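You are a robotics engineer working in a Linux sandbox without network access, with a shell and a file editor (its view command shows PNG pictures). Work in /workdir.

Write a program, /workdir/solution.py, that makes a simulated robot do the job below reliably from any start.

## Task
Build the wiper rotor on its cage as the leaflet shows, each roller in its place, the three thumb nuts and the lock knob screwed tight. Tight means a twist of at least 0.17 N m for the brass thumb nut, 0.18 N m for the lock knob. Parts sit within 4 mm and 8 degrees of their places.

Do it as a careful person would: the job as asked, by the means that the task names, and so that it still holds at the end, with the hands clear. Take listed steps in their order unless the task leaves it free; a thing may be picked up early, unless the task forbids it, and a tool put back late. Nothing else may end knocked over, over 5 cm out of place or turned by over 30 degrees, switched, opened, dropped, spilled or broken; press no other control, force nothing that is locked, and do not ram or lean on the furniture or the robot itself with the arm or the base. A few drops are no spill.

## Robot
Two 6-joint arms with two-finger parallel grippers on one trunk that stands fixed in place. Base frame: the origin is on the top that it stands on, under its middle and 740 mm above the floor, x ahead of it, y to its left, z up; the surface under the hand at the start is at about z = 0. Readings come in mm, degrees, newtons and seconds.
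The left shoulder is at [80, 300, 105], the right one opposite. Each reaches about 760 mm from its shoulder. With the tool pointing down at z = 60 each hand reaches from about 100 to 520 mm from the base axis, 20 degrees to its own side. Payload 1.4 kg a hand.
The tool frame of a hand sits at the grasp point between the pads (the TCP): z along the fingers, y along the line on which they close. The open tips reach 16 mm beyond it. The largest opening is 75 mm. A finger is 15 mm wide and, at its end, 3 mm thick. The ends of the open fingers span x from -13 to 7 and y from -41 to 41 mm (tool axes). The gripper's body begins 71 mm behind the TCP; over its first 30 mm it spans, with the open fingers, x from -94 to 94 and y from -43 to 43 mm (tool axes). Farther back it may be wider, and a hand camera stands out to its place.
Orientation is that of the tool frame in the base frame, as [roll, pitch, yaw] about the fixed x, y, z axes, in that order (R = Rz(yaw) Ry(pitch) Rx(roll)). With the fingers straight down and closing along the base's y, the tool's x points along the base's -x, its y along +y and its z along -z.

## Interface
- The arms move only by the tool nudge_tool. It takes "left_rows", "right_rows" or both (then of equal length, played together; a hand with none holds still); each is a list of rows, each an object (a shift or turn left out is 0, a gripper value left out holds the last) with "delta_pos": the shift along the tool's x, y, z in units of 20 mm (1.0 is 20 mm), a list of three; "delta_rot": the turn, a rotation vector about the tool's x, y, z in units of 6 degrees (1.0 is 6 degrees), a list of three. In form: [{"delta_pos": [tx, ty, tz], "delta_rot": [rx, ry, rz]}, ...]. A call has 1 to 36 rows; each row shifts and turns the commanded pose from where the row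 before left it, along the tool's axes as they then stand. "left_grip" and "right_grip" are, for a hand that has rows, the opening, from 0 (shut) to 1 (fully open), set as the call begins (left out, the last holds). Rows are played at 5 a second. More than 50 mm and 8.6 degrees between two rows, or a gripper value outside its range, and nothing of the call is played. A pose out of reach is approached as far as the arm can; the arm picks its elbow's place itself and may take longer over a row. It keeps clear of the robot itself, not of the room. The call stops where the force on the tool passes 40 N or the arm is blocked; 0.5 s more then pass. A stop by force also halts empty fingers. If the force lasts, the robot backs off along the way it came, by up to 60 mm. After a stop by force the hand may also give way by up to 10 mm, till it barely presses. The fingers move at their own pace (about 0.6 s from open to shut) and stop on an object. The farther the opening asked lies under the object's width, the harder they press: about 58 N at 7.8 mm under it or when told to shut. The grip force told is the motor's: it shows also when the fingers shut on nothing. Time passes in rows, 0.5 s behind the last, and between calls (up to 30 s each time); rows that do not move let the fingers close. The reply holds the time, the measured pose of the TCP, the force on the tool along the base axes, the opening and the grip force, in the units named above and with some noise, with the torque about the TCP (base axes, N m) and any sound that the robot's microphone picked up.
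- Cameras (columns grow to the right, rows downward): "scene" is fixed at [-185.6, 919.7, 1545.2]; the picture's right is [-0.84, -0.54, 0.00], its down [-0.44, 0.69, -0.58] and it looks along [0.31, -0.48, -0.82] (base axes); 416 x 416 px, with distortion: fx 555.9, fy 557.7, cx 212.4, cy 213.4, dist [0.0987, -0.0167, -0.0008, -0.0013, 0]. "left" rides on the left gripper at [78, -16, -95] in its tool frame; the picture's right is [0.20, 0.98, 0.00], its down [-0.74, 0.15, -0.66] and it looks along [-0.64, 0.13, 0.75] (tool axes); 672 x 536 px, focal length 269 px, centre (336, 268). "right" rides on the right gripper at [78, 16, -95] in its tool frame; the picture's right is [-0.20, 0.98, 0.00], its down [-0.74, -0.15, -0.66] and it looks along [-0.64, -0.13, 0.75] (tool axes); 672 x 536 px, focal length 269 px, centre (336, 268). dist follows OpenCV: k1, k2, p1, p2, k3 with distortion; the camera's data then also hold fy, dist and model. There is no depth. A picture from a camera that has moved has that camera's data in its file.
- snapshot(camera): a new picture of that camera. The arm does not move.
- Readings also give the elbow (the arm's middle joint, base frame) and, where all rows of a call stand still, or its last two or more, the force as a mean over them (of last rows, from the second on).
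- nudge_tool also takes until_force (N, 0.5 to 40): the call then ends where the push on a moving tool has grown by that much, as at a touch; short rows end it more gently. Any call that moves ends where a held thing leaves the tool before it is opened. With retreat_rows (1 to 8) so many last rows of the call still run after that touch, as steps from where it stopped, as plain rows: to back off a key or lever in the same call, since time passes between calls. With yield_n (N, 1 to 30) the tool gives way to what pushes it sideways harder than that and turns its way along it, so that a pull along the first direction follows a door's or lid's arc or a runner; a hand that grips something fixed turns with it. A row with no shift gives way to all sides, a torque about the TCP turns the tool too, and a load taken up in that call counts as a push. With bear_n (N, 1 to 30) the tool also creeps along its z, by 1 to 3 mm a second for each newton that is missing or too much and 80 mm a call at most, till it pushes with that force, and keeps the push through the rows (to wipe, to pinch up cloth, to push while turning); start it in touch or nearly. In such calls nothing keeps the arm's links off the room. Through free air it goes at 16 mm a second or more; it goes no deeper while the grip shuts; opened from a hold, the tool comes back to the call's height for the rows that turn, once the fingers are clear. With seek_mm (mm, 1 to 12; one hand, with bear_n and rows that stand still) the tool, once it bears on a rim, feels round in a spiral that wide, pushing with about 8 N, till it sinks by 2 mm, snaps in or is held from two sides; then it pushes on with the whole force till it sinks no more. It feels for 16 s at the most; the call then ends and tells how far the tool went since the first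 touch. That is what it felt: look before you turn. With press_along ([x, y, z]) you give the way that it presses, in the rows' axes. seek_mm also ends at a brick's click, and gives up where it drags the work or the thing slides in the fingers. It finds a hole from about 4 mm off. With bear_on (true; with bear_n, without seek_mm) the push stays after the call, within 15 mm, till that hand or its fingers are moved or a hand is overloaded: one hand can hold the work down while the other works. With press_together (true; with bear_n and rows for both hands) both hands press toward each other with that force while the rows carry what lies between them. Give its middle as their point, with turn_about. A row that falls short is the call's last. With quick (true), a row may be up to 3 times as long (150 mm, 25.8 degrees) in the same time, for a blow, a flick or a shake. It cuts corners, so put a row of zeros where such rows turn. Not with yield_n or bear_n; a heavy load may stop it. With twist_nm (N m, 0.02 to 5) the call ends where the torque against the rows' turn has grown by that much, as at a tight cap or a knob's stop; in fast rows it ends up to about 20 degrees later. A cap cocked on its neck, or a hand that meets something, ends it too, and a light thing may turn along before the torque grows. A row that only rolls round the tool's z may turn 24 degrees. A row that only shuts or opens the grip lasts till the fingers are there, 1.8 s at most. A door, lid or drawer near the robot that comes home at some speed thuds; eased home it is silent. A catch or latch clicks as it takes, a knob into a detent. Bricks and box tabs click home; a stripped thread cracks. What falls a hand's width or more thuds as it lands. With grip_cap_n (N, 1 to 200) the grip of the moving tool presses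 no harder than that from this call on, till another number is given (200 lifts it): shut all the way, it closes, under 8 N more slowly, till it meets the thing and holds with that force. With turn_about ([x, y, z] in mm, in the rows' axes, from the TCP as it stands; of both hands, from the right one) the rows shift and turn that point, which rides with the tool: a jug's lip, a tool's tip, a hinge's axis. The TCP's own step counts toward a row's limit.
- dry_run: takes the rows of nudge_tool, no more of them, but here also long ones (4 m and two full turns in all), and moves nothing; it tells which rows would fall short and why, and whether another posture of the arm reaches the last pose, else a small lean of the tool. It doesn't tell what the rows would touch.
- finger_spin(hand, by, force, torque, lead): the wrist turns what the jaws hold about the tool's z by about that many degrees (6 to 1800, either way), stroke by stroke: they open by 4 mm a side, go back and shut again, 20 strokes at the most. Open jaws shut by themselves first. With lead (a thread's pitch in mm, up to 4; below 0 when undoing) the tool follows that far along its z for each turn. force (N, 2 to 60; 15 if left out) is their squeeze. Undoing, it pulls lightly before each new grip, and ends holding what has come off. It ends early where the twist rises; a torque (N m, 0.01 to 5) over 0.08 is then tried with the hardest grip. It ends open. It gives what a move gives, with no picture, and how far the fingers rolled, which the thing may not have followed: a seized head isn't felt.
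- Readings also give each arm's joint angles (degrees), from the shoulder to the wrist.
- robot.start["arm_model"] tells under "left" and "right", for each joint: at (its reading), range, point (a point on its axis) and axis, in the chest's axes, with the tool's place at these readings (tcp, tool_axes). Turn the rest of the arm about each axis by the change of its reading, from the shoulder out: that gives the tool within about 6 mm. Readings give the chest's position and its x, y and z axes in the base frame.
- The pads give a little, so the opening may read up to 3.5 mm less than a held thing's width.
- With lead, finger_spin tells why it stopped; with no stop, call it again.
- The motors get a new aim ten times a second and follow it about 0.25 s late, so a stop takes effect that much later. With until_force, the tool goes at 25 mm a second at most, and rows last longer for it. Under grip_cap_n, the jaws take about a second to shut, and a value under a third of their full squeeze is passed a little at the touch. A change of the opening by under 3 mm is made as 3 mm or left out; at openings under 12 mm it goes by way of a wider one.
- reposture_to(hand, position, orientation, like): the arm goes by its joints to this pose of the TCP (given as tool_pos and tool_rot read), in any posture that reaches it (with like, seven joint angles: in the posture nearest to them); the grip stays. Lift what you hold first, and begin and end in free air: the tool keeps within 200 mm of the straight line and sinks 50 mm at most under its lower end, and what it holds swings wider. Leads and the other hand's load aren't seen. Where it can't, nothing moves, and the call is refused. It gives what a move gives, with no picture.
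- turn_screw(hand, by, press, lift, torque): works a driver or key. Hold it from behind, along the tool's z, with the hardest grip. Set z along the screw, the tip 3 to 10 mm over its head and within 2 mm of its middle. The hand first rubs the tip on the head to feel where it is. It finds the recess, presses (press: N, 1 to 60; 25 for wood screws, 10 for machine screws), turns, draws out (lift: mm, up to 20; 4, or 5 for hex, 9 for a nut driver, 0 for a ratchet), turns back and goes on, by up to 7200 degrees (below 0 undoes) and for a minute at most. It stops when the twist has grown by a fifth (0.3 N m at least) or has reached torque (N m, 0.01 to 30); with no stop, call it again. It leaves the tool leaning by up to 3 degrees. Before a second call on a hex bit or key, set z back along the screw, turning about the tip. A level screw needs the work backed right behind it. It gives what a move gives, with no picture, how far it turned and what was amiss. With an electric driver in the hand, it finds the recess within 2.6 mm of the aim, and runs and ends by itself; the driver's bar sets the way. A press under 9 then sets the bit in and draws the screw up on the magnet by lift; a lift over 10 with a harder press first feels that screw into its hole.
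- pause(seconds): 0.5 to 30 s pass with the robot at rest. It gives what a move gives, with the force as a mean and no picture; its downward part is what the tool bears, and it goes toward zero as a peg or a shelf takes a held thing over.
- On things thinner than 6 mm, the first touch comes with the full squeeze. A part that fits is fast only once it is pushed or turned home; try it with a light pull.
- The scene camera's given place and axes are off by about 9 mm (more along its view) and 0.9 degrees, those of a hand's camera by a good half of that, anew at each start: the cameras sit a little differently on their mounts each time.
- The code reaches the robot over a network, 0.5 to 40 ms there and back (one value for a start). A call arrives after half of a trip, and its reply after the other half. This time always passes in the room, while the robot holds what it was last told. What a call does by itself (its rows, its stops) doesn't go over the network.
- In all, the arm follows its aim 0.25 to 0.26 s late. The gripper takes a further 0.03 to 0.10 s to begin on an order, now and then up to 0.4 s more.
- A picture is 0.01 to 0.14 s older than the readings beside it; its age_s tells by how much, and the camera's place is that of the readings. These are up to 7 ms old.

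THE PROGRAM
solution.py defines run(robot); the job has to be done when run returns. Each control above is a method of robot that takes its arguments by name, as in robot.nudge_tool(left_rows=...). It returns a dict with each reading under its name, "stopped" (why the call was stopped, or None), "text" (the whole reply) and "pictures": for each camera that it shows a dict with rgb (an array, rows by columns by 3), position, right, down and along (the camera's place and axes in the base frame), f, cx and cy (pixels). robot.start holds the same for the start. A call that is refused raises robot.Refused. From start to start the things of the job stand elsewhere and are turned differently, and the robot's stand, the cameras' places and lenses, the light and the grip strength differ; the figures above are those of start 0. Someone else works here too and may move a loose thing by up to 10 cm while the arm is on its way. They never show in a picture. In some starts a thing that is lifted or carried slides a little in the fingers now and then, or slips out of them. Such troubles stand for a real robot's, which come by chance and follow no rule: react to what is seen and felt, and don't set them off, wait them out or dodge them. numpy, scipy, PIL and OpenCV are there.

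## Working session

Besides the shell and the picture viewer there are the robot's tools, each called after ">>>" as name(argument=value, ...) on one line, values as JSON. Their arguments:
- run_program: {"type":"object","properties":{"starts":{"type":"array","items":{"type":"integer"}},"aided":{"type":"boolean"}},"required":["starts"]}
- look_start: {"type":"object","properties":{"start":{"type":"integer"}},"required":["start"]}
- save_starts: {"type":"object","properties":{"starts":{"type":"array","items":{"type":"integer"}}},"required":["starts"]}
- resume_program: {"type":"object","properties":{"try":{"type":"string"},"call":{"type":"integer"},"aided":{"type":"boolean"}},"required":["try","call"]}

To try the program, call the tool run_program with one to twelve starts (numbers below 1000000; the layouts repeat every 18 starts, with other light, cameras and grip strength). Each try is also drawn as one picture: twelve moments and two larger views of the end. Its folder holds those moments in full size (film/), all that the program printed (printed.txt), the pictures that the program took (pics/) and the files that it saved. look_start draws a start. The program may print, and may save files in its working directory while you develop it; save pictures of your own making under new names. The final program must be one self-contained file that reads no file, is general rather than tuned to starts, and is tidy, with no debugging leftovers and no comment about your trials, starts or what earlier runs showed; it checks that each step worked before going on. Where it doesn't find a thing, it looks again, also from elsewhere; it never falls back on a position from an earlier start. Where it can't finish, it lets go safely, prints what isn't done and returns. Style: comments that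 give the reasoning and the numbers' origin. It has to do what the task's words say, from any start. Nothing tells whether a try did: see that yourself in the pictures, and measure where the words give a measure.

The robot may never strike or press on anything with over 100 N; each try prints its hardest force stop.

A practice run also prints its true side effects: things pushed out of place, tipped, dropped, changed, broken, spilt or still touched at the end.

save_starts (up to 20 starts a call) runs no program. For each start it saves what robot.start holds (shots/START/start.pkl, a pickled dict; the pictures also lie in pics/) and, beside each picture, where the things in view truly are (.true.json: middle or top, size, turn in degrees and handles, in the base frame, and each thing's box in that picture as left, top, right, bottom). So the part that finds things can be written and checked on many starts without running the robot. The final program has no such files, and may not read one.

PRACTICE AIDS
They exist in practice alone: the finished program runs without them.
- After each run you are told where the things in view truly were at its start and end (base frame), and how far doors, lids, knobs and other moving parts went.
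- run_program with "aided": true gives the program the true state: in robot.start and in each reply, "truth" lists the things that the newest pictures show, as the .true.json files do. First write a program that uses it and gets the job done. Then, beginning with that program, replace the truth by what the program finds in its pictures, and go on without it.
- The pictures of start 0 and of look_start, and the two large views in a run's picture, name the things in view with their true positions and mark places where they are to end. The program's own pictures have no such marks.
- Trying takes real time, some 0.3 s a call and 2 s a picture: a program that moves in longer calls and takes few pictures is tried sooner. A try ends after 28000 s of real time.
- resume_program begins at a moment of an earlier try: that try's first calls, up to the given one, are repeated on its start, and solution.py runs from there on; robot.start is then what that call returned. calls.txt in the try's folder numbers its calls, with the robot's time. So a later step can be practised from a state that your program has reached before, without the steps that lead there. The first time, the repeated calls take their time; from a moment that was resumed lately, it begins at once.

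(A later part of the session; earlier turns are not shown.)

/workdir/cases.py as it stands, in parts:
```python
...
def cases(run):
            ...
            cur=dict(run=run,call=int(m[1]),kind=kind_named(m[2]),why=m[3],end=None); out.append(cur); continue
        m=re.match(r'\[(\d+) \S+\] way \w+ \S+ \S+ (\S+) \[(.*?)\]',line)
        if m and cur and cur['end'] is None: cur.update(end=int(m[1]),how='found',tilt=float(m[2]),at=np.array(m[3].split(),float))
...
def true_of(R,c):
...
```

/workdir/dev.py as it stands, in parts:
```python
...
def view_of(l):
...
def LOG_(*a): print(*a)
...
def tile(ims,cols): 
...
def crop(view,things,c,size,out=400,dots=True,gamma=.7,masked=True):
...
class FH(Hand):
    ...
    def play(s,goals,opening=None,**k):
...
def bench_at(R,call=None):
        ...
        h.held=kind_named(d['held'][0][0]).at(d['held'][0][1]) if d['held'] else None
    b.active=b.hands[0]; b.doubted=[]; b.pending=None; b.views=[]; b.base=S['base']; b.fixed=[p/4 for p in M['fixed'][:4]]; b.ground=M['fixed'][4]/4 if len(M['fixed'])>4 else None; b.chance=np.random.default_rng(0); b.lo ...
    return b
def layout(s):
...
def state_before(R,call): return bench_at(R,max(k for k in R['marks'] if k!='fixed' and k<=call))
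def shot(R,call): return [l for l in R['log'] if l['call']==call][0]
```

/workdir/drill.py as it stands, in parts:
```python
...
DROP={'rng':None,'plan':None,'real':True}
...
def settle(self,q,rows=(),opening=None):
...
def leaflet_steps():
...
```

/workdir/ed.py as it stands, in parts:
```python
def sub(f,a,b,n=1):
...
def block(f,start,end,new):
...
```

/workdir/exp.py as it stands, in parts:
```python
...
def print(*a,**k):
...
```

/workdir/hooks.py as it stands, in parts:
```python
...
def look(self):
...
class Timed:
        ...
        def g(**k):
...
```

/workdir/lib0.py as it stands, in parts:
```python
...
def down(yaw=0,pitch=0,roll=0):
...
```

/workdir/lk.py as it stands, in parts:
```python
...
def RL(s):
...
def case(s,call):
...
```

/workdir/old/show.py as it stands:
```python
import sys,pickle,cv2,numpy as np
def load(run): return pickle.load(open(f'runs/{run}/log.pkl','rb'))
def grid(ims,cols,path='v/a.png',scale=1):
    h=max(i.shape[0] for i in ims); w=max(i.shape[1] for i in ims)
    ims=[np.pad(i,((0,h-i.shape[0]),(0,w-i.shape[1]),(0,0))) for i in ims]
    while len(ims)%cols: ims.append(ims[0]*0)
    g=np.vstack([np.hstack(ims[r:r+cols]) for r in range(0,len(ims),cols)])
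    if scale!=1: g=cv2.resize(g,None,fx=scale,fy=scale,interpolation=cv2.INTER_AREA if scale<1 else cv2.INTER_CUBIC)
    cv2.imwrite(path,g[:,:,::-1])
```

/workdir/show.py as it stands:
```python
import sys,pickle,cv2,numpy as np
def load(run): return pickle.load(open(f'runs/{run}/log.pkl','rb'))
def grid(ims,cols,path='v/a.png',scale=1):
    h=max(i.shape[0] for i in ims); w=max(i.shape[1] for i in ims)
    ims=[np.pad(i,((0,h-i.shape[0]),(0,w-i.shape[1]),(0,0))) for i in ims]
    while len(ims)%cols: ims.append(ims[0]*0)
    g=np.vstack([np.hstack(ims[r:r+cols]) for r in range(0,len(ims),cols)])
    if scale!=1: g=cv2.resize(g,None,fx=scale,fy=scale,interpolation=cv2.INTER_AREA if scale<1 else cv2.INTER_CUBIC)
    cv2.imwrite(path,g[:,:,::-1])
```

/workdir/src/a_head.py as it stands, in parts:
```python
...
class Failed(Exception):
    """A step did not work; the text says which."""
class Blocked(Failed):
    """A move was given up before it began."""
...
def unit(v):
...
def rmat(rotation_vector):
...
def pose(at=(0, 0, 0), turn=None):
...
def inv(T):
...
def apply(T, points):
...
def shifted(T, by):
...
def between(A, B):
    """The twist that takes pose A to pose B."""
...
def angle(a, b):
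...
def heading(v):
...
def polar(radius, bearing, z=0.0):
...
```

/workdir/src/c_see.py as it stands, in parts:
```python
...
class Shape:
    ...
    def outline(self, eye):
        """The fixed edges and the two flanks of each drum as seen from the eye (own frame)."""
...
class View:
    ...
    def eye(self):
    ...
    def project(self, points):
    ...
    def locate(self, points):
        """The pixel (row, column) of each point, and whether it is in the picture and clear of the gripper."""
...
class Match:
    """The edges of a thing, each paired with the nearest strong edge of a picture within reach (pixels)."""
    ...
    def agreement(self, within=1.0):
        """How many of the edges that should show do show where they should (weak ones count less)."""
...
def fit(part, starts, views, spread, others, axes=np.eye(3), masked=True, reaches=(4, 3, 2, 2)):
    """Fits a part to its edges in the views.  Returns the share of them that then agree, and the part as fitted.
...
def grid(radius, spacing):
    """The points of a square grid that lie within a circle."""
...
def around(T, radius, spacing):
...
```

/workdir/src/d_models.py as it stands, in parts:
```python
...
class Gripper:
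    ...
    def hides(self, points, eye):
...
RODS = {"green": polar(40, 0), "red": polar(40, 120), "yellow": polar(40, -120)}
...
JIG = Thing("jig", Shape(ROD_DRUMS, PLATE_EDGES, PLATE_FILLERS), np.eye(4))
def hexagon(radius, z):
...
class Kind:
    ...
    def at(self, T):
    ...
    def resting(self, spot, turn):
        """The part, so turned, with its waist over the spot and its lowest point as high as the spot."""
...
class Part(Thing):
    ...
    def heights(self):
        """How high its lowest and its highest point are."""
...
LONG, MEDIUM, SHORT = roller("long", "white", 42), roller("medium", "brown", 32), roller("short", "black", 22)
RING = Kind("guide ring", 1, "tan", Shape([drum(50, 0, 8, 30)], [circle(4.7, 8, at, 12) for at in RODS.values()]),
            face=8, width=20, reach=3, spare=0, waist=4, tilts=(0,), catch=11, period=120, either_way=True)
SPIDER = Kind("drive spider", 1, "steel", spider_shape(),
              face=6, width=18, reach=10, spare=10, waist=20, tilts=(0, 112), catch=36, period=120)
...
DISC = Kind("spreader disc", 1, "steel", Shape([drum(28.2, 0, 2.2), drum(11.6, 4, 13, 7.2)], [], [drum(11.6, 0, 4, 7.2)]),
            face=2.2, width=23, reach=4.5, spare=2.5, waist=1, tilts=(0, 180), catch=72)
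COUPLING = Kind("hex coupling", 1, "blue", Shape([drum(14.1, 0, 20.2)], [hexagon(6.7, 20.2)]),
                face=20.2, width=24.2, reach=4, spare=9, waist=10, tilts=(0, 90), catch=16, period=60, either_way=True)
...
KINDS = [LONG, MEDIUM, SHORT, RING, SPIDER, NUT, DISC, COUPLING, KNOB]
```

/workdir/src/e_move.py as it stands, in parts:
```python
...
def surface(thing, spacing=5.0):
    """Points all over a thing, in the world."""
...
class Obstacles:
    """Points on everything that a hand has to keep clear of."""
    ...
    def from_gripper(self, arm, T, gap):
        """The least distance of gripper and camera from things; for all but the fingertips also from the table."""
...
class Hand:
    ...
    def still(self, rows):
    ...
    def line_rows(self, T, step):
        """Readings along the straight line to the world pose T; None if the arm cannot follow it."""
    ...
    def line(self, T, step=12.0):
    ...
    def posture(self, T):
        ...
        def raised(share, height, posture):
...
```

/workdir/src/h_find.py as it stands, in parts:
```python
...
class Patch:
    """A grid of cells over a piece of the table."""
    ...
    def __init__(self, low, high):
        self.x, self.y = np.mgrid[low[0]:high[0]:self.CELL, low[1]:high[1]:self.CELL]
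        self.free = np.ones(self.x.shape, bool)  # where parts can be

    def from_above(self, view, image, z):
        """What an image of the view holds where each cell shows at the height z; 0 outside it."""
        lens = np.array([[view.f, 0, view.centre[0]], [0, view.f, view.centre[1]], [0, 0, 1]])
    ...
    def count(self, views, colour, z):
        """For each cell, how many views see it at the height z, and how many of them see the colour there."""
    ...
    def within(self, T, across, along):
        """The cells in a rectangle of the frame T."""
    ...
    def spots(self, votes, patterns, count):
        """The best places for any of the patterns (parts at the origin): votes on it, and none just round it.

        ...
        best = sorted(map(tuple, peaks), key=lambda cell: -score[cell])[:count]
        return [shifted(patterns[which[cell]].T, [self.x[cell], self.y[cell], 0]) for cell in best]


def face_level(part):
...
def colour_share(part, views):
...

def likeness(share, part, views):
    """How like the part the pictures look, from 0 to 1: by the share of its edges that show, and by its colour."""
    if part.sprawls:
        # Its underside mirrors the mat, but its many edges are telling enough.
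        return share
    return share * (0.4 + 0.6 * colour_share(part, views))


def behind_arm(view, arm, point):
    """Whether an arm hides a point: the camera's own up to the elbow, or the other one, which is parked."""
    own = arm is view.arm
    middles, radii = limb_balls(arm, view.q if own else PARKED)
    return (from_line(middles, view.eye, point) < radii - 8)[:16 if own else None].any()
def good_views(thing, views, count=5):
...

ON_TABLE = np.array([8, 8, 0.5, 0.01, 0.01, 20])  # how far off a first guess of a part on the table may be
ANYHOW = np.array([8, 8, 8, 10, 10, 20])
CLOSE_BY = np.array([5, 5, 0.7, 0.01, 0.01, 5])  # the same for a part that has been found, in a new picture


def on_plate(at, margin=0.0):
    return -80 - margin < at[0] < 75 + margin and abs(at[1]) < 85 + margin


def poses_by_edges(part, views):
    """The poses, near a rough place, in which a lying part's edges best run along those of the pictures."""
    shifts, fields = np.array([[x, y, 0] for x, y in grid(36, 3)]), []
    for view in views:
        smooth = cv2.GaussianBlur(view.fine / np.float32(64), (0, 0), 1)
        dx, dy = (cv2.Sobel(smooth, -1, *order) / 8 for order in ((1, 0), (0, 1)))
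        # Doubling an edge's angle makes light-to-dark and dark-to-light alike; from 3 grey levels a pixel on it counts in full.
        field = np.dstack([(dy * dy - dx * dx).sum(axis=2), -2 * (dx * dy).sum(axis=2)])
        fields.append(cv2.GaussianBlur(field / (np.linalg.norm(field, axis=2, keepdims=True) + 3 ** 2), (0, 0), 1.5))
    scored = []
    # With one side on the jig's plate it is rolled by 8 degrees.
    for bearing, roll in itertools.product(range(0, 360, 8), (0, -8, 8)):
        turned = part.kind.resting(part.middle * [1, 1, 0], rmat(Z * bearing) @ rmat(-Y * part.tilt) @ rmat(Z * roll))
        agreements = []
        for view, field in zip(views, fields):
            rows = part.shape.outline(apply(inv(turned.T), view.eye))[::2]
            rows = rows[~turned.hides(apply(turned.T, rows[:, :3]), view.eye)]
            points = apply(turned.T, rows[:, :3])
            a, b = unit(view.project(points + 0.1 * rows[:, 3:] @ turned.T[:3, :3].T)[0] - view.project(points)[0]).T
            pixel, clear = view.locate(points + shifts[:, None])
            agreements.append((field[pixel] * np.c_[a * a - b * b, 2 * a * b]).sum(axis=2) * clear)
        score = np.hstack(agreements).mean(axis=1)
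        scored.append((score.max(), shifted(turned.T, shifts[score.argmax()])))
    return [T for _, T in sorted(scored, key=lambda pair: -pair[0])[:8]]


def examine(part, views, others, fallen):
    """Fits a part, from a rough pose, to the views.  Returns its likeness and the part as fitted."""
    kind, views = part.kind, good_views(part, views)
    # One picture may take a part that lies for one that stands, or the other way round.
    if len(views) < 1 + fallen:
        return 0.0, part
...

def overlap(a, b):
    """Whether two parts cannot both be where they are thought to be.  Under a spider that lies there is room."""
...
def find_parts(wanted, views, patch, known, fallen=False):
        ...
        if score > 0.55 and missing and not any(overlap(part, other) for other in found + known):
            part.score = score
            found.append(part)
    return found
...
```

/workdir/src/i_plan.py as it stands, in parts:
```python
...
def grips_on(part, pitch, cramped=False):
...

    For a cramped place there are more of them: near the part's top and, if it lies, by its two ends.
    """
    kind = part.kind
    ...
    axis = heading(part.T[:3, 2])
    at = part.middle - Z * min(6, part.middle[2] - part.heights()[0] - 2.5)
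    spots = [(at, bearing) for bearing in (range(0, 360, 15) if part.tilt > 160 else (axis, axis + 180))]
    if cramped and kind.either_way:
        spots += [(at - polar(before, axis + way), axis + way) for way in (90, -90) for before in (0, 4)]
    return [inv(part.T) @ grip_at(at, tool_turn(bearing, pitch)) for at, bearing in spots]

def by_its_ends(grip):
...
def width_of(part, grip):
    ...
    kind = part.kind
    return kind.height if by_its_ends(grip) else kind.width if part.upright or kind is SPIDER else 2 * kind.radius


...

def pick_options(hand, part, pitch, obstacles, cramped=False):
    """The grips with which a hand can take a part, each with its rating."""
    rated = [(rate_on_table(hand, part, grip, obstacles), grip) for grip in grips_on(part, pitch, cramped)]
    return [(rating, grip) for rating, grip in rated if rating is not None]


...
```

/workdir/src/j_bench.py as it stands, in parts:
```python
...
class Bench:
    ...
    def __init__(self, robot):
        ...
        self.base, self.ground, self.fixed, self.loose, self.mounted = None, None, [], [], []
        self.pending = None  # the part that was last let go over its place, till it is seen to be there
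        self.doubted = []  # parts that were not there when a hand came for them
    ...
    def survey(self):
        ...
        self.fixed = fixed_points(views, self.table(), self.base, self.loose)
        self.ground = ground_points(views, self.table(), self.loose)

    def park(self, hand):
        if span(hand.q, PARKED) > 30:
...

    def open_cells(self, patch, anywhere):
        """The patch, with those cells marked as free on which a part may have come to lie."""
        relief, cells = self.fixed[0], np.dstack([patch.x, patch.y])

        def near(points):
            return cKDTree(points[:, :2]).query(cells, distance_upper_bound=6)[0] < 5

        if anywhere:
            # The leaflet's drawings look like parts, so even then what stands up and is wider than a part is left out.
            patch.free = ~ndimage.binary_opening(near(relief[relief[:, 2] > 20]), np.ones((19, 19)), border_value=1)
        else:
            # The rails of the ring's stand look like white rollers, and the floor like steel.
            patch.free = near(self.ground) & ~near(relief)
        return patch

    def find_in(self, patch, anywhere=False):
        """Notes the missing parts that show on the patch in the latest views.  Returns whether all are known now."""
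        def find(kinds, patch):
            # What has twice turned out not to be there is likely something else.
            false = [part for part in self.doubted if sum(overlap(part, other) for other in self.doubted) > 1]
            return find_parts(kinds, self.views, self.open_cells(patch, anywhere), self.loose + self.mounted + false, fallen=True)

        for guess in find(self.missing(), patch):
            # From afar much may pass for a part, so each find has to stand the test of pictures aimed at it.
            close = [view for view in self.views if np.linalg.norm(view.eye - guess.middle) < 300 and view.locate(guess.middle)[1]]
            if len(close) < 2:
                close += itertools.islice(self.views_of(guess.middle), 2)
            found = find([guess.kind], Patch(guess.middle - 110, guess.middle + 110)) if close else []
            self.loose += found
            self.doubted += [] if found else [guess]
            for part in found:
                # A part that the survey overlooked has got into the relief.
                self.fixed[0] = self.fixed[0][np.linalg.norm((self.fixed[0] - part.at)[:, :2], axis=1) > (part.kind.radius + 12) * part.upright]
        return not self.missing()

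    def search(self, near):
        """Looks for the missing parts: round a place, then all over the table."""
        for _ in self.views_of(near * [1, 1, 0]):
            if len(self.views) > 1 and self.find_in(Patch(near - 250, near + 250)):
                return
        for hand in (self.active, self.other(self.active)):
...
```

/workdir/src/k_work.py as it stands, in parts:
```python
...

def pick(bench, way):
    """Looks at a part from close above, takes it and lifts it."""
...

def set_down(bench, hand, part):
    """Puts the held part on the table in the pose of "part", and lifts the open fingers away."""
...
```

```bash
cd /workdir && export OMP_NUM_THREADS=1 && cp -r src old/src_028 && cat > t2.py <<'EOF'
from ed import *
sub('h','''        self.free = np.ones(self.x.shape, bool)  # where parts can be
''','''        self.free = np.ones(self.x.shape, bool)  # where parts can be
        self.rails = ~self.free  # where white rollers are not looked for
        self.raised = self.within(np.eye(4), (-80, 75), (-85, 85))  # where the ground is some 10 mm high, as on the jig's plate
''')
sub('h','[self.x[cell], self.y[cell], 0]) for cell in best]','[self.x[cell], self.y[cell], 10 * self.raised[cell]]) for cell in best]')
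block('h','def likeness(','def behind_arm','''def likeness(share, part, views):
    """How like the part the pictures look, from 0 to 1: by the share of its edges that show, and by its colour."""
    if part.heights()[0] < -5:
        # So deep in the table it cannot be; the disc fits like that when it is taken to be the wrong way up.
        return 0.0
    if part.sprawls:
        # Its underside mirrors the mat, but its many edges are telling enough.
        return share
    return share * (0.4 + 0.6 * colour_share(part, views))


''')
block('h','ON_TABLE = ','def overlap(','''ON_TABLE = np.array([8, 8, 0.5, 0.01, 0.01, 20])  # how far off a first guess of a part on the table may be
LYING = np.array([8, 8, 3, 0.01, 0.01, 20])  # round parts lie up to 2 mm lower than their outline has it
ANYHOW = np.array([8, 8, 8, 10, 10, 20])
CLOSE_BY = np.array([5, 5, 0.7, 0.01, 0.01, 5])  # the same for a part that has been found, in a new picture


def edge_directions(view):
    """For each pixel a vector at twice the angle of its edge, so that light-to-dark and dark-to-light are alike."""
    smooth = cv2.GaussianBlur(view.fine / np.float32(64), (0, 0), 1)
    dx, dy = (cv2.Sobel(smooth, -1, *order) / 8 for order in ((1, 0), (0, 1)))
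    field = (dy * dy - dx * dx).sum(axis=2) - 2j * (dx * dy).sum(axis=2)
    # From 3 grey levels a pixel on, an edge counts in full.
    return ndimage.gaussian_filter(field / (abs(field) + 3 ** 2), 1.5) * view.open


def likely_turns(part):
    """How a part may be turned that has fallen about as guessed, and may lean on something."""
    if part.sprawls:
        # With one side on the jig's plate or the ring's stand it is rolled by 8 degrees.
        return [rmat(Z * bearing) @ rmat(-Y * part.tilt) @ rmat(Z * roll) for bearing in range(0, 360, 8) for roll in (0, -8, 8)]
    # One step moves its far end by 6 mm.
    step = math.degrees(6 / max(part.kind.radius, part.kind.height / 2, 20))
    spins = range(0, 120, 8) if part.kind is SPIDER else (-10, 0, 10) if 25 < part.tilt < 155 else [0]
    return [rmat([a, b, 0]) @ rmat(Z * spin) @ part.T[:3, :3]
            for spin in spins for a, b in grid(15 if part.kind is SPIDER else 30 if part.kind in (RING, DISC) else 20, step)]


def poses_by_edges(part, views):
    """The poses, near a rough one, in which a part's edges best run along those of the pictures."""
    reach = 36 if part.sprawls else min(part.kind.size * 0.6, 24)
    shifts = np.array([[x, y, z] for x, y in grid(reach, 3) for z in ((0, 6) if part.sprawls else (0, 5, 11))])
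    fields, scored = [edge_directions(view) for view in views], []
    for turn in likely_turns(part):
        turned, agreements = part.kind.resting(part.middle * [1, 1, 0], turn), []
        for view, field in zip(views, fields):
            rows = part.shape.outline(apply(inv(turned.T), view.eye))[::3]
            rows = rows[~turned.hides(apply(turned.T, rows[:, :3]), view.eye)]
            points = apply(turned.T, rows[:, :3])
            along = unit(view.project(points + 0.1 * rows[:, 3:] @ turn.T)[0] - view.project(points)[0]) @ [1, 1j]
            x, y, depth = (((points - view.eye) @ view.T[:3, :3]).T[:, None].astype(np.float32)
                           + (shifts @ view.T[:3, :3]).T[..., None].astype(np.float32))
            column, row = (np.clip(a / depth * view.f + middle + 0.5, 0, size - 1).astype(int)
                           for a, middle, size in zip((x, y), view.centre.tolist(), view.size.tolist()))
            agreements.append((field[row, column] * np.conj(along ** 2).astype(np.complex64)).real)
        score = np.hstack(agreements).mean(axis=1)
        scored.append((score.max(), shifted(turned.T, shifts[score.argmax()])))
    return [T for _, T in sorted(scored, key=lambda pair: -pair[0])[:8]]


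def examine(part, views, others, least_views, leaning=False):
    """Fits a part, from a rough pose, to the views.  Returns its likeness and the part as fitted."""
    kind, views = part.kind, good_views(part, views)
    if len(views) < least_views:
        return 0.0, part
    if leaning or part.sprawls:
        starts, spread, reaches = poses_by_edges(part, views[:4]), ANYHOW, (6, 5, 4, 3, 2, 2)
        part = kind.at(starts[0])
    elif kind is RING:
        # It often leans a little on its stand.
        starts, spread, reaches = around(part.T, 6, 3), ANYHOW, (10, 8, 6, 5, 4, 3, 2)
    else:
        starts, spread, reaches = around(part.T, 6, 3), LYING if 25 < part.tilt < 155 else ON_TABLE, (4, 3, 2, 2)
    share, part = fit(part, starts, views, spread, others, reaches=reaches)
    if kind in (RING, COUPLING):
        share, part = fit(part, [part.T @ pose(turn=rmat(Z * by)) for by in range(0, kind.period, 5)], views, spread, others)
    # With one picture only, or with the freedom to lean, more things would fit.
    return likeness(share, part, views) * (1 if len(views) > 1 else 0.85) * (0.9 if leaning else 1), part


def candidates(kind, tilt, views, patch, others, fallen):
    """Parts of a kind that may rest on the patch with this tilt, each with its likeness."""
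    whole_turn = 180 if kind.either_way else 360
    turns = range(0, whole_turn, 15) if tilt % 180 else range(0, 120, 10) if kind is SPIDER else [0]
    patterns = [kind.resting(Z * 7 * (kind is RING and not fallen), rmat(Z * turn) @ rmat(-Y * tilt)) for turn in turns]
    # A spider that lies has no one face: its shaft slopes, and one of its arms stands up.
    levels = (9, 18, 27, 45, 65) if patterns[0].sprawls else [face_level(patterns[0])]
    free, votes = patch.free & ~(patch.rails & (kind is LONG)), {}
    for level in levels:
        seen, hits = np.where(patch.raised, patch.count(views, kind.colour, level + 10), patch.count(views, kind.colour, level))
        votes[level] = free * hits / np.maximum(seen, min(2, len(views)))
    guesses = [kind.at(T) for T in patch.spots(votes, patterns, kind.count + 4)]
    # One picture may take a part that lies for one that stands, or the other way round.
    scored = [examine(guess, views, others, 1 + fallen) for guess in guesses]
    if fallen and not patterns[0].sprawls:
        # What fits only in part may lean on something.
        halfway = sorted([i for i, (score, _) in enumerate(scored) if 0.2 < score < 0.75], key=lambda i: -scored[i][0])
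        scored += [examine(guesses[i], views, others, 2, leaning=True) for i in halfway[:2]]
    return scored


def other_way_up(part, views, others):
    """The part turned end for end, if that suits the pictures better; else None.

    Upside down, a nut shows nearly all the edges of an upright one and those of its hub as well; with the disc it is
    the other way round.  So it is not the share of the edges that tells, but how many more of them show than fail to.
    """
    def evidence(thing):
        matches = [Match(view, thing, 2, others) for view in views]
        return sum(2 * match.agreement() - len(match.offset) for match in matches) - 1000 * (thing.heights()[0] < -5)

    kind = part.kind
    if 180 not in kind.tilts or 25 < part.tilt < 155:
        return None
    # Either its widest piece has been seen at the right height, or its lowest point has.
    over = kind.at(part.T @ pose(Z * 2 * kind.waist, rmat(Y * 180)))
    guesses = over, kind.resting(np.r_[part.middle[:2], max(part.heights()[0], 0)], over.T[:3, :3])
    over = max((fit(guess, around(guess.T, 10, 2), views, CLOSE_BY, others, reaches=(5, 4, 3, 2, 2))[1] for guess in guesses), key=evidence)
    return over if evidence(over) > evidence(part) else None


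''')
sub('h','''            part.score = score
            found.append(part)''','''            part = fallen and other_way_up(part, good_views(part, views), [JIG] + known) or part
            part.score = score
            found.append(part)''')
sub('d','[hexagon(6.7, 20.2)]','[hexagon(6.7, 0), hexagon(6.7, 20.2)]')
block('j','    def open_cells(','    def search(self','''    def open_cells(self, patch, anywhere):
        """The patch, with those cells marked on which a missing part may have come to lie."""
        relief, cells = self.fixed[0], np.dstack([patch.x, patch.y])

        def near(points):
            return cKDTree(points[:, :2]).query(cells, distance_upper_bound=6)[0] < 5

        tall = near(relief[relief[:, 2] > 20])
        low = near(relief) & ~tall
        patch.raised |= low
        if anywhere:
            # The leaflet's drawings look like parts, so even then what stands up and is wider than a part is left out.
            patch.free = ~ndimage.binary_opening(tall, np.ones((19, 19)), border_value=1)
        else:
            # The rails of the ring's stand look like white rollers, and the floor like steel.
            patch.free, patch.rails = (near(self.ground) | low) & ~tall, low
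        for part in self.loose + self.mounted:
            patch.free &= ~patch.near(part.middle, min(part.kind.radius, 15))
        return patch

    def forget_gone(self):
        """What falls may knock other parts over.  Those that the latest views show to be gone count as missing."""
        for part in list(self.loose):
            views = [view for view in good_views(part, self.views) if np.linalg.norm(view.eye - part.middle) < 480]
            if len(views) > 1:
                share, seen = fit(part, around(part.T, 4, 2), views, CLOSE_BY, [JIG] + self.mounted + self.loose[:0])
                if likeness(share, seen, views) < 0.35:
                    LOG_("gone", part.kind.name, share, apply(inv(self.base), part.at))
                    self.loose.remove(part)

    def find_in(self, patch, anywhere=False):
        """Notes the missing parts that show on the patch in the latest views.  Returns whether all are known now."""
        def find(kinds, patch):
            # What has twice turned out not to be there is likely something else.
            false = [part for part in self.doubted if sum(overlap(part, other) for other in self.doubted) > 1]
            return find_parts(kinds, self.views, self.open_cells(patch, anywhere), self.loose + self.mounted + false, fallen=True)

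        self.forget_gone()
        for guess in find(self.missing(), patch):
            # From afar much may pass for a part, so each find has to stand the test of pictures taken near it.
            close = [view for view in self.views if np.linalg.norm(view.eye - guess.middle) < 300 and view.locate(guess.middle)[1]]
            found = [guess]
            if len(close) < 2 and list(itertools.islice(self.views_of(guess.middle), 2)):
                found = find([guess.kind], Patch(guess.middle - 90, guess.middle + 90))
            self.loose += found
            self.doubted += [] if found else [guess]
            for part in found:
                LOG_("found", part.kind.name, part.score, part.tilt, apply(inv(self.base), part.middle))
                # A part that the survey overlooked has got into the relief.
                own = (np.linalg.norm((self.fixed[0] - part.at)[:, :2], axis=1) < part.kind.radius + 12) & (self.fixed[0][:, 2] < 0)
        return not self.missing()

''')
EOF
python3 t2.py; grep -n "overlooked" -B3 -A4 src/j_bench.py | head -30; grep -n "on_plate" src/*.py
```

```text
129-            self.doubted += [] if found else [guess]
130-            for part in found:
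131-                LOG_("found", part.kind.name, part.score, part.tilt, apply(inv(self.base), part.middle))
132:                # A part that the survey overlooked has got into the relief.
133-                own = (np.linalg.norm((self.fixed[0] - part.at)[:, :2], axis=1) < part.kind.radius + 12) & (self.fixed[0][:, 2] < 0)
134-        return not self.missing()
135-
136-    def search(self, near):
```

```bash
cd /workdir && export OMP_NUM_THREADS=1 && cat > t2.py <<'EOF'
from ed import *
sub('j','''                # A part that the survey overlooked has got into the relief.
                own = (np.linalg.norm((self.fixed[0] - part.at)[:, :2], axis=1) < part.kind.radius + 12) & (self.fixed[0][:, 2] < 0)
''','''                if part.kind in self.overlooked and part.upright:
                    # The survey has taken it for a piece of the relief.
                    self.overlooked.remove(part.kind)
                    self.fixed[0] = self.fixed[0][np.linalg.norm((self.fixed[0] - part.at)[:, :2], axis=1) > part.kind.radius + 12]
''')
sub('j','''        self.ground = ground_points(views, self.table(), self.loose)
''','''        self.ground = ground_points(views, self.table(), self.loose)
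        self.overlooked = self.missing()
''')
sub('j','''        self.pending = None  # the part that was last''','''        self.overlooked = []  # the kinds of the parts that the survey did not find
        self.pending = None  # the part that was last''')
sub('j','''                share, seen = fit(part, around(part.T, 4, 2), views, CLOSE_BY, [JIG] + self.mounted + self.loose[:0])
''','''                others = [JIG] + [other for other in self.mounted + self.loose if other is not part]
                share, seen = fit(part, around(part.T, 4, 2), views, CLOSE_BY, others)
''')
block('k','def pick(bench','def set_down(','''def look_closely(bench, hand, part):
    """Takes a picture of a loose part from just above it.  Returns the part as it shows there, and its likeness."""
    view, bench.views = hand.look(), []
    bench.loose.remove(part)
    others = [JIG] + bench.mounted + bench.loose
    spread = np.maximum(CLOSE_BY, [0, 0, 0, 2, 2, 0]) if part.kind.radius > 20 else CLOSE_BY
    share, seen = fit(part, around(part.T, 10, 2), [view], spread, others, reaches=(5, 4, 3, 2, 2))
    score = likeness(share, seen, [view])
    LOG_("pick fit", part.kind.name, share, score, between(part.T, seen.T))
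    if score < 0.5:
        bench.doubted.append(part)
        raise Failed("it is no longer where it was")
    over = other_way_up(seen, [view], others)
    bench.loose.append(over or seen)
    if over:
        raise Failed("it is the other way up than was thought")
    return seen, score


def pick(bench, way):
    """Looks at a part from close above, takes it and lifts it."""
    hand, part, grip = way.hand, way.part, way.grip
    rise, spare = Z * hover_for(part), Z * spare_of(part, grip)
    hover, low = (hand.posture(shifted(part.T @ grip, by)) for by in (rise, spare))
    bench.go(hand, hover, opening_for(part, grip), then=[low])
    # Unless this works, the next try will come from another side.
    hand.refused.append(hover)
    seen, score = look_closely(bench, hand, part)
    T = seen.T @ grip
    hand.settle(hand.posture(shifted(T, rise)))
    # Beside its own feet the robot may not let the fingers go all the way down.
    descents = filter(None, (hand.line_rows(shifted(T, share * spare), 7) for share in (0, 0.4, 0.7, 1)))
    rows = next(filter(hand.allowed, descents), None)
    if rows is None:
        raise Blocked("seen from close by, it is out of reach in this way")
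    bench.loose.remove(seen)
    why = hand.play(rows) or hand.play(hand.still(4), 0)
    LOG_("shut", hand.gap, between(T, hand.tool)[:3], hand.force, why)
    # The pads give, so the gap reads up to 3.5 mm less than the part's width.
    if why or not -5.5 < hand.gap - width_of(part, grip) < 4.5:
        bench.doubted += [part] * (score < 0.7)
        hand.grip(opening_for(part, grip))
        hand.line(shifted(T, rise), 9)
        raise Failed("the fingers missed it")
    hand.refused = [q for q in hand.refused if q is not hover]
    # The fingers have pushed the part to the middle between them.
    in_hand = inv(hand.tool) @ seen.T
    hand.held = part.kind.at(shifted(in_hand, -Y * apply(in_hand, grip[:3, 3])[1]))
    hand.line(shifted(hand.goal, rise), 9)


''')
sub('i','''    rated = [(rate_on_table(hand, part, grip, obstacles), grip) for grip in grips_on(part, pitch, cramped)]
    return [(rating, grip) for rating, grip in rated if rating is not None]
''','''    grips = grips_on(part, pitch, cramped)
    if part.sprawls:
        # On its way down, and as it shuts, the gripper has to miss the spider's own arms.
        points = surface(part, 3)
        arms = Obstacles([points[apply(inv(part.T), points)[:, 2] < 6.1]])
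        grips = [grip for grip in grips if all(arms.from_gripper(hand.arm, shifted(part.T @ grip, Z * z), gap) > 1.5
                                               for z, gap in [(0, 17), (0, 24)] + [(z, 31) for z in range(0, 80, 8)])]
    rated = [(rate_on_table(hand, part, grip, obstacles), grip) for grip in grips]
    return [(rating, grip) for rating, grip in rated if rating is not None]
''')
sub('i','''    if cramped and kind.either_way:
''','''    if part.sprawls:
        spots += [(at + 5 * part.T[:3, 2], bearing) for at, bearing in spots]
    if cramped and kind.either_way:
''')
sub('dev.py','b.doubted=[];','b.doubted=[]; b.overlooked=[];',2)
EOF
python3 t2.py; python3 build.py | grep -v '_ in'; cat > t1.py <<'EOF'
exec(open('plan_all.py').read())
b=layout(6); steps=leaflet_steps()
for st in steps[:13]:
    b.loose.remove([p for p in b.loose if p.kind is st.kind][0]); b.mounted.append(st.kind.at(st.seat))
b.loose=[p for p in b.loose if p.kind is not SPIDER]; L=list(b.loose)
def sp(w):
    T=w.part.T@w.grip; return '%d%s'%(angle(T[:3,2],-Z)*np.sign(T[2,0]),'>' if (polar(1,heading(w.part.T[:3,2]))@T[:3,0])<0 else '<')
for at in ([394,-451],[300,-300],[250,-100]):
  row=[]
  for turn in range(0,360,30):
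    p=SPIDER.resting(apply(b.base,at+[0]),b.base[:3,:3]@rmat(Z*turn)@rmat(-Y*112)); b.loose=L+[p]
    P=table_picks(b,[p]); ok=[w for w in P if landing_pitches(SPIDER,w.grip,0)]
    row.append(f'{turn}:{len(P)}/{len(ok)}'+(str(sorted({sp(w) for w in P})) if turn in(0,90,180) and at[0]==300 else ''))
  print(at,*row,flush=True)
EOF
time python3 t1.py
```

```text
2462 lines
[394, -451] 0:0/0 30:6/6 60:6/6 90:0/0 120:0/0 150:0/0 180:0/0 210:0/0 240:2/2 270:6/6 300:0/0 330:0/0
[300, -300] 0:0/0[] 30:0/0 60:6/6 90:6/6['15>', '20>', '25>', '30>', '35>', '40>'] 120:2/2 150:0/0 180:0/0[] 210:0/0 240:2/2 270:5/5 300:6/6 330:0/0
[250, -100] 0:12/12 30:0/0 60:0/0 90:6/6 120:6/6 150:3/3 180:0/0 210:0/0 240:0/0 270:0/0 300:3/3 330:6/6
real	1m32.136s
user	1m31.587s
sys	0m0.242s
```

```bash
cd /workdir && export OMP_NUM_THREADS=1 && cat > t2.py <<'EOF'
from ed import *
block('i','def pick_options(','ABOVE = ','''def from_own_arms(arm, part, T):
    """How far the gripper stays from the arms of a spider that lies, as it comes down to T and shuts on the shaft."""
    points = surface(part, 3)
    arms = Obstacles([points[apply(inv(part.T), points)[:, 2] < 6.1]])
    return min(arms.from_gripper(arm, shifted(T, Z * z), gap) for z, gap in [(0, 17), (0, 24)] + [(z, 31) for z in range(0, 80, 8)])


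def pick_options(hand, part, pitch, obstacles, cramped=False):
    """The grips with which a hand can take a part, each with its rating."""
    rated = [(rate_on_table(hand, part, grip, obstacles), grip) for grip in grips_on(part, pitch, cramped)]
    return [(rating, grip) for rating, grip in rated if rating is not None
            and (not part.sprawls or np.linalg.norm(grip[:2, 3]) > 28 or from_own_arms(hand.arm, part, part.T @ grip) > 1.5)]


''')
sub('i','''    if part.sprawls:
        spots += [(at + 5 * part.T[:3, 2], bearing) for at, bearing in spots]
''','''    if part.sprawls:
        ends = apply(part.T, [rod + Z * 3 for rod in RODS.values()])
        places = [at + 5 * part.T[:3, 2]] + [ends[ends[:, 2].argmax()] - Z * 6] * cramped
        spots += [(place, bearing) for place in places for _, bearing in spots]
''')
sub('i','''    For a cramped place there are more of them: near the part's top and, if it lies, by its two ends.
''','''    For a cramped place there are more of them: near the part's top; if it lies, by its two ends or by the arm that stands up.
''')
EOF
python3 t2.py; cat > t3.py <<'EOF'
from lk import *
ims=[]
for s,drop,call,gap in [(56,255,267,25.8),(57,249,265,26.3),(58,392,408,16.5),(58,441,459,16.8),(59,222,236,23.6),(59,241,251,17),(60,198,248,23.4),(61,394,412,27.2)]:
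    R=RL(s); l=shot(R,call); v=view_of(l); b=state_before(R,call)
    m=[re.match(r'\[(\d+) \S+\] way \w+ \S+ \S+ (\S+) \[(.*?)\]',x) for x in open(f'runs/028_start{s}/printed.txt')]; m=[x for x in m if x and int(x[1])<call][-1]
    at=apply(b.base,np.array(m[3].split(),float)); V=[view_of(x) for x in R['log'] if x['call']<=call][-3:] if 0 else [view_of(x) for x in [y for y in R['log'] if y['call']<=call][-3:]]
    best=max((examine(SPIDER.resting(at*[1,1,0]+d,rmat(-Y*112)),V,[JIG],1) for d in (X*0,)),key=lambda p:p[0]); p=best[1]
    T=shifted(v.tool,-Z*hover_for(p)); g=inv(p.T)@T
    print(s,call,'gap',gap,'score %.2f'%best[0],'grip',g[:3,3].round(),'x',g[:3,0].round(1),'z',g[:3,2].round(1),'clear %.1f'%from_own_arms(v.arm,p,T))
    ims.append(crop(v,[p],p.middle,80,330))
put(tile(ims,4))
EOF
(python3 t1.py > v/f1.txt 2>&1 &) ; python3 t3.py; sleep 20; cat v/f1.txt
```

```text
56 267 gap 25.8 score 0.65 grip [11. -1. 11.] x [-0.7  0.1 -0.7] z [-0.7  0.   0.7] clear -4.0
57 265 gap 26.3 score 0.78 grip [11. -1. 11.] x [-0.8  0.  -0.6] z [-0.6  0.   0.8] clear -3.8
58 408 gap 16.5 score 0.60 grip [12.  1. 22.] x [-0.5  0.   0.9] z [-0.9 -0.  -0.5] clear -3.1
58 459 gap 16.8 score 0.86 grip [11.  0. 23.] x [-0.5  0.   0.9] z [-0.9  0.  -0.5] clear -2.2
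59 236 gap 23.6 score 0.63 grip [10.  1. 26.] x [-0.5 -0.1  0.9] z [-0.8 -0.1 -0.5] clear -3.1
59 251 gap 17 score 0.84 grip [10.  2. 25.] x [-0.5 -0.1  0.9] z [-0.9 -0.1 -0.5] clear -5.1
60 248 gap 23.4 score 0.64 grip [ 8. -0. 14.] x [-0.6  0.1 -0.8] z [-0.8  0.   0.6] clear -3.6
61 412 gap 27.2 score 0.54 grip [ 6. -1. 18.] x [ 0.  0. -1.] z [-1.   0.2  0. ] clear -0.9
[394, -451] 0:11/6 30:6/6 60:6/6 90:18/0 120:11/0 150:11/0 180:11/0 210:16/0 240:2/2 270:6/6 300:11/6 330:11/6
```

```bash
cd /workdir && export OMP_NUM_THREADS=1 && pkill -f t1.py; cat > t2.py <<'EOF'
from ed import *
block('i','def from_own_arms(','ABOVE = ','''def pick_options(hand, part, pitch, obstacles, cramped=False):
    """The grips with which a hand can take a part, each with its rating."""
    rated = [(rate_on_table(hand, part, grip, obstacles), grip) for grip in grips_on(part, pitch, cramped)]
    return [(rating, grip) for rating, grip in rated if rating is not None]


''')
sub('i','''    if part.sprawls:
        ends = apply(part.T, [rod + Z * 3 for rod in RODS.values()])
        places = [at + 5 * part.T[:3, 2]] + [ends[ends[:, 2].argmax()] - Z * 6] * cramped
        spots += [(place, bearing) for place in places for _, bearing in spots]
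''','')
sub('i','''    at = part.middle - Z * min(6, part.middle[2] - part.heights()[0] - 2.5)
''','''    at = part.middle - Z * min(6, part.middle[2] - part.heights()[0] - 2.5)
    if part.sprawls:
        # The spider's arms would be in the way there, so it is taken by the end of the one that stands up.
        at = max(apply(part.T, [hole + Z * 3 for hole in RODS.values()]), key=lambda end: end[2]) - Z * 7
''')
sub('i','''if it lies, by its two ends or by the arm that stands up.''','''if it lies, by its two ends.''')
sub('i',"near the part's top; if it lies","near the part's top and, if it lies")
sub('i','''    return kind.height if by_its_ends(grip) else kind.width if part.upright or kind is SPIDER else 2 * kind.radius
''','''    return kind.height if by_its_ends(grip) else kind.width if part.upright else 21.5 if part.sprawls else 2 * kind.radius
''')
EOF
python3 t2.py; (timeout 300 python3 flips.py 1 12 spider:112 > v/f1.txt 2>&1 &) ; cat > rep.py <<'EOF'
# replays the drill's searches with the present finder: python3 rep.py part parts [kinds]
from lk import *
import lk
logs=[]
def run_case(s,call):
    R,c,b,L=case(s,call); kind=c['kind']; run=f'028_start{s}'
    k=max(k for k in R['marks'] if k!='fixed' and k<=call); P=[re.match(r'\[(\d+) \S+\] way \w+ \S+ \S+ (\S+) \[(.*?)\]',x) for x in open(f'runs/{run}/printed.txt')]; P=[x for x in P if x and k<=int(x[1])<call]
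    w=apply(b.base,np.array(P[0][3].split(),float)); gone=min([p for p in b.loose if p.kind is kind],key=lambda p:np.linalg.norm(p.at-w),default=None)
    if gone and (kind.count==1 or np.linalg.norm(gone.at-w)<10): b.loose.remove(gone)
    have=[p.kind for p in b.loose+b.mounted]; have.append(kind); full={k:have.count(k) for k in KINDS}
    b.missing=lambda:[k for k in KINDS for _ in range(full[k]-[p.kind for p in b.loose+b.mounted].count(k))]
    b.views_of=lambda at:[]; old=list(b.loose); t=time.time(); used=0
    m=[re.match(r'!!\[%d .*DROP at \[(.*)\]'%call,x) for x in open(f'runs/{run}/printed.txt')]; m=[x for x in m if x]
    near=apply(b.base,np.array(m[0][1].split(),float)) if m else w
    def done(): return any(p.kind is kind and p not in old for p in b.loose)
    for l in L[:24]:
        b.views.append(view_of(l)); used+=1
        if used in (6,9) or used==len(L)<9:
            b.find_in(Patch(near-250,near+250))
            if done(): break
    else: b.find_in(b.table()); done() or b.find_in(b.table(),True)
    print(s,call,kind.name[:8],c['how'],f'{used}/{len(L)}',*[f'{p.kind.name[:6]} {p.score:.2f} {np.round(apply(inv(b.base),p.middle)).astype(int).tolist()}t{p.tilt:.0f}' for p in b.loose if p not in old],
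          'gone',[p.kind.name[:4] for p in old if p not in b.loose],'|',*[f'{[int(x) for x in a]}t{t:.0f}' for a,t in list(true_of(R,c))[:2]],f'{time.time()-t:.0f}s',flush=True)
    return b,[p for p in b.loose if p not in old]
globals()['LOG_']=dev.LOG_
if __name__=='__main__':
    C=[(s,c['call']) for s in range(54,62) for c in cases(f'028_start{s}') if c['why']=='TEST DROP' and (c['how']=='LOST' if sys.argv[3]=='lost' else c['how']!='LOST' and any(k in c['kind'].name for k in sys.argv[3:]))]
    n=int(sys.argv[2]); i=int(sys.argv[1])
    for s,call in C[i*len(C)//n:(i+1)*len(C)//n]: run_case(s,call)
EOF
timeout 570 python3 rep.py 0 2 lost; cut -c1-230 v/f1.txt
```

```text
54 111 short ro LOST 6/20 short  0.79 [507, 33, 11]t90 gone [] | [514, 41, 9]t90 8s
54 181 guide ri LOST 6/25 guide  0.75 [427, -198, 18]t15 gone [] | [439, -190, 17]t15 6s
54 411 drive sp LOST 6/22 drive  0.61 [389, -283, 31]t0 gone [] | [410, -280, 49]t0 21s
54 767 spreader LOST 6/26 medium 0.78 [242, 13, 10]t90 spread 0.64 [212, 47, 13]t180 gone ['medi'] | [219, 48, 7]t180 10s
54 989 hex coup LOST 20/20 medium 0.79 [242, 12, 9]t90 gone ['medi'] | [400, -412, 12]t90 39s
54 1135 lock kno LOST 6/19 lock k 0.67 [259, -212, 16]t179 gone [] | 10s
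55 189 drive sp LOST 22/22 gone [] | [396, -167, 19]t106 93s
55 905 hex coup LOST 24/24 gone [] | [227, 76, 12]t90 32s
Traceback (most recent call last):
  File "/workdir/flips.py", line 15, in <module>
    if tree.query(surface(p,4))[0].min()>3 and not on_plate(at,5) and 130<apply(inv(b.base),at)[0]<520: break
                                                   ^^^^^^^^
NameError: name 'on_plate' is not defined. Did you mean: 'on_face'?
```

```bash
cd /workdir; ls; wc -l src/*; cat build.py; cat ed.py; cat rep.py
```

```text
build.py
cases.py
dev.py
drill.py
dry.py
ed.py
ex.sh
exp.py
exp2.py
fake.py
finds.py
fit2.py
fitself.py
flips.py
fmt.py
hooks.py
inject.py
late.py
lib0.py
lk.py
old
picks.py
pics
plan_all.py
rep.py
runs
shots
show.py
solution.py
src
start0
state.py
t1.py
t2.py
t3.py
t4.py
v
   104 src/a_head.py
   110 src/b_arm.py
   304 src/c_see.py
   157 src/d_models.py
   333 src/e_move.py
    91 src/f_calib.py
   113 src/g_survey.py
   305 src/h_find.py
   191 src/i_plan.py
   237 src/j_bench.py
   398 src/k_work.py
   112 src/l_run.py
  2455 total
import glob,sys
s=''.join(open(f).read() for f in sorted(glob.glob('/workdir/src/*.py')))
s=s.rstrip()+'\n'
for f in sys.argv[1:]: s+='\n\n'+open(f).read()
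compile(s,'solution.py','exec'); open('/workdir/solution.py','w').write(s); print(len(s.split('\n')),'lines')

import symtable,builtins,ast,re
top=symtable.symtable(s,'s','exec'); known={x.get_name() for x in top.get_symbols() if x.is_assigned() or x.is_imported() or x.is_namespace()}|set(dir(builtins))
def walk(t):
    for x in t.get_symbols():
        if x.is_global() and x.is_referenced() and x.get_name() not in known: print('UNDEFINED',x.get_name(),'in',t.get_name())
    for c in t.get_children(): walk(c)
walk(top)
if len(sys.argv)==1:
    for n in ast.walk(ast.parse(s)):
        if isinstance(n,(ast.FunctionDef,ast.ClassDef)) and len(re.findall(r'\b'+n.name+r'\b',s))<2 and n.name not in('run','__init__'): print('UNUSED',n.name)
def sub(f,a,b,n=1):
    p='/workdir/'+(f if '.' in f else [x for x in __import__('glob').glob('src/*.py') if x.startswith('src/'+f)][0]); s=open(p).read()
    assert s.count(a)>=1,('missing',f,a)
    assert n==0 or s.count(a)==n,('count',s.count(a),f,a)
    open(p,'w').write(s.replace(a,b))
def block(f,start,end,new):
    "replaces from the line that begins with start up to (not including) end"
    p='/workdir/'+[x for x in __import__('glob').glob('src/*.py') if x.startswith('src/'+f)][0]; s=open(p).read()
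    assert s.count(start)==1,('start',s.count(start),start)
    i=s.index(start); j=s.index(end,i+len(start)) if end else len(s)
    open(p,'w').write(s[:i]+new+s[j:])
# replays the drill's searches with the present finder: python3 rep.py part parts [kinds]
from lk import *
import lk
logs=[]
def run_case(s,call):
    R,c,b,L=case(s,call); kind=c['kind']; run=f'028_start{s}'
    k=max(k for k in R['marks'] if k!='fixed' and k<=call); P=[re.match(r'\[(\d+) \S+\] way \w+ \S+ \S+ (\S+) \[(.*?)\]',x) for x in open(f'runs/{run}/printed.txt')]; P=[x for x in P if x and k<=int(x[1])<call]
    w=apply(b.base,np.array(P[0][3].split(),float)); gone=min([p for p in b.loose if p.kind is kind],key=lambda p:np.linalg.norm(p.at-w),default=None)
    if gone and (kind.count==1 or np.linalg.norm(gone.at-w)<10): b.loose.remove(gone)
    have=[p.kind for p in b.loose+b.mounted]; have.append(kind); full={k:have.count(k) for k in KINDS}
    b.missing=lambda:[k for k in KINDS for _ in range(full[k]-[p.kind for p in b.loose+b.mounted].count(k))]
    b.views_of=lambda at:[]; old=list(b.loose); t=time.time(); used=0
    m=[re.match(r'!!\[%d .*DROP at \[(.*)\]'%call,x) for x in open(f'runs/{run}/printed.txt')]; m=[x for x in m if x]
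    near=apply(b.base,np.array(m[0][1].split(),float)) if m else w
    def done(): return any(p.kind is kind and p not in old for p in b.loose)
    for l in L[:24]:
        b.views.append(view_of(l)); used+=1
        if used in (6,9) or used==len(L)<9:
            b.find_in(Patch(near-250,near+250))
            if done(): break
    else: b.find_in(b.table()); done() or b.find_in(b.table(),True)
    print(s,call,kind.name[:8],c['how'],f'{used}/{len(L)}',*[f'{p.kind.name[:6]} {p.score:.2f} {np.round(apply(inv(b.base),p.middle)).astype(int).tolist()}t{p.tilt:.0f}' for p in b.loose if p not in old],
          'gone',[p.kind.name[:4] for p in old if p not in b.loose],'|',*[f'{[int(x) for x in a]}t{t:.0f}' for a,t in list(true_of(R,c))[:2]],f'{time.time()-t:.0f}s',flush=True)
    return b,[p for p in b.loose if p not in old]
globals()['LOG_']=dev.LOG_
if __name__=='__main__':
    C=[(s,c['call']) for s in range(54,62) for c in cases(f'028_start{s}') if c['why']=='TEST DROP' and (c['how']=='LOST' if sys.argv[3]=='lost' else c['how']!='LOST' and any(k in c['kind'].name for k in sys.argv[3:]))]
    n=int(sys.argv[2]); i=int(sys.argv[1])
    for s,call in C[i*len(C)//n:(i+1)*len(C)//n]: run_case(s,call)
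```

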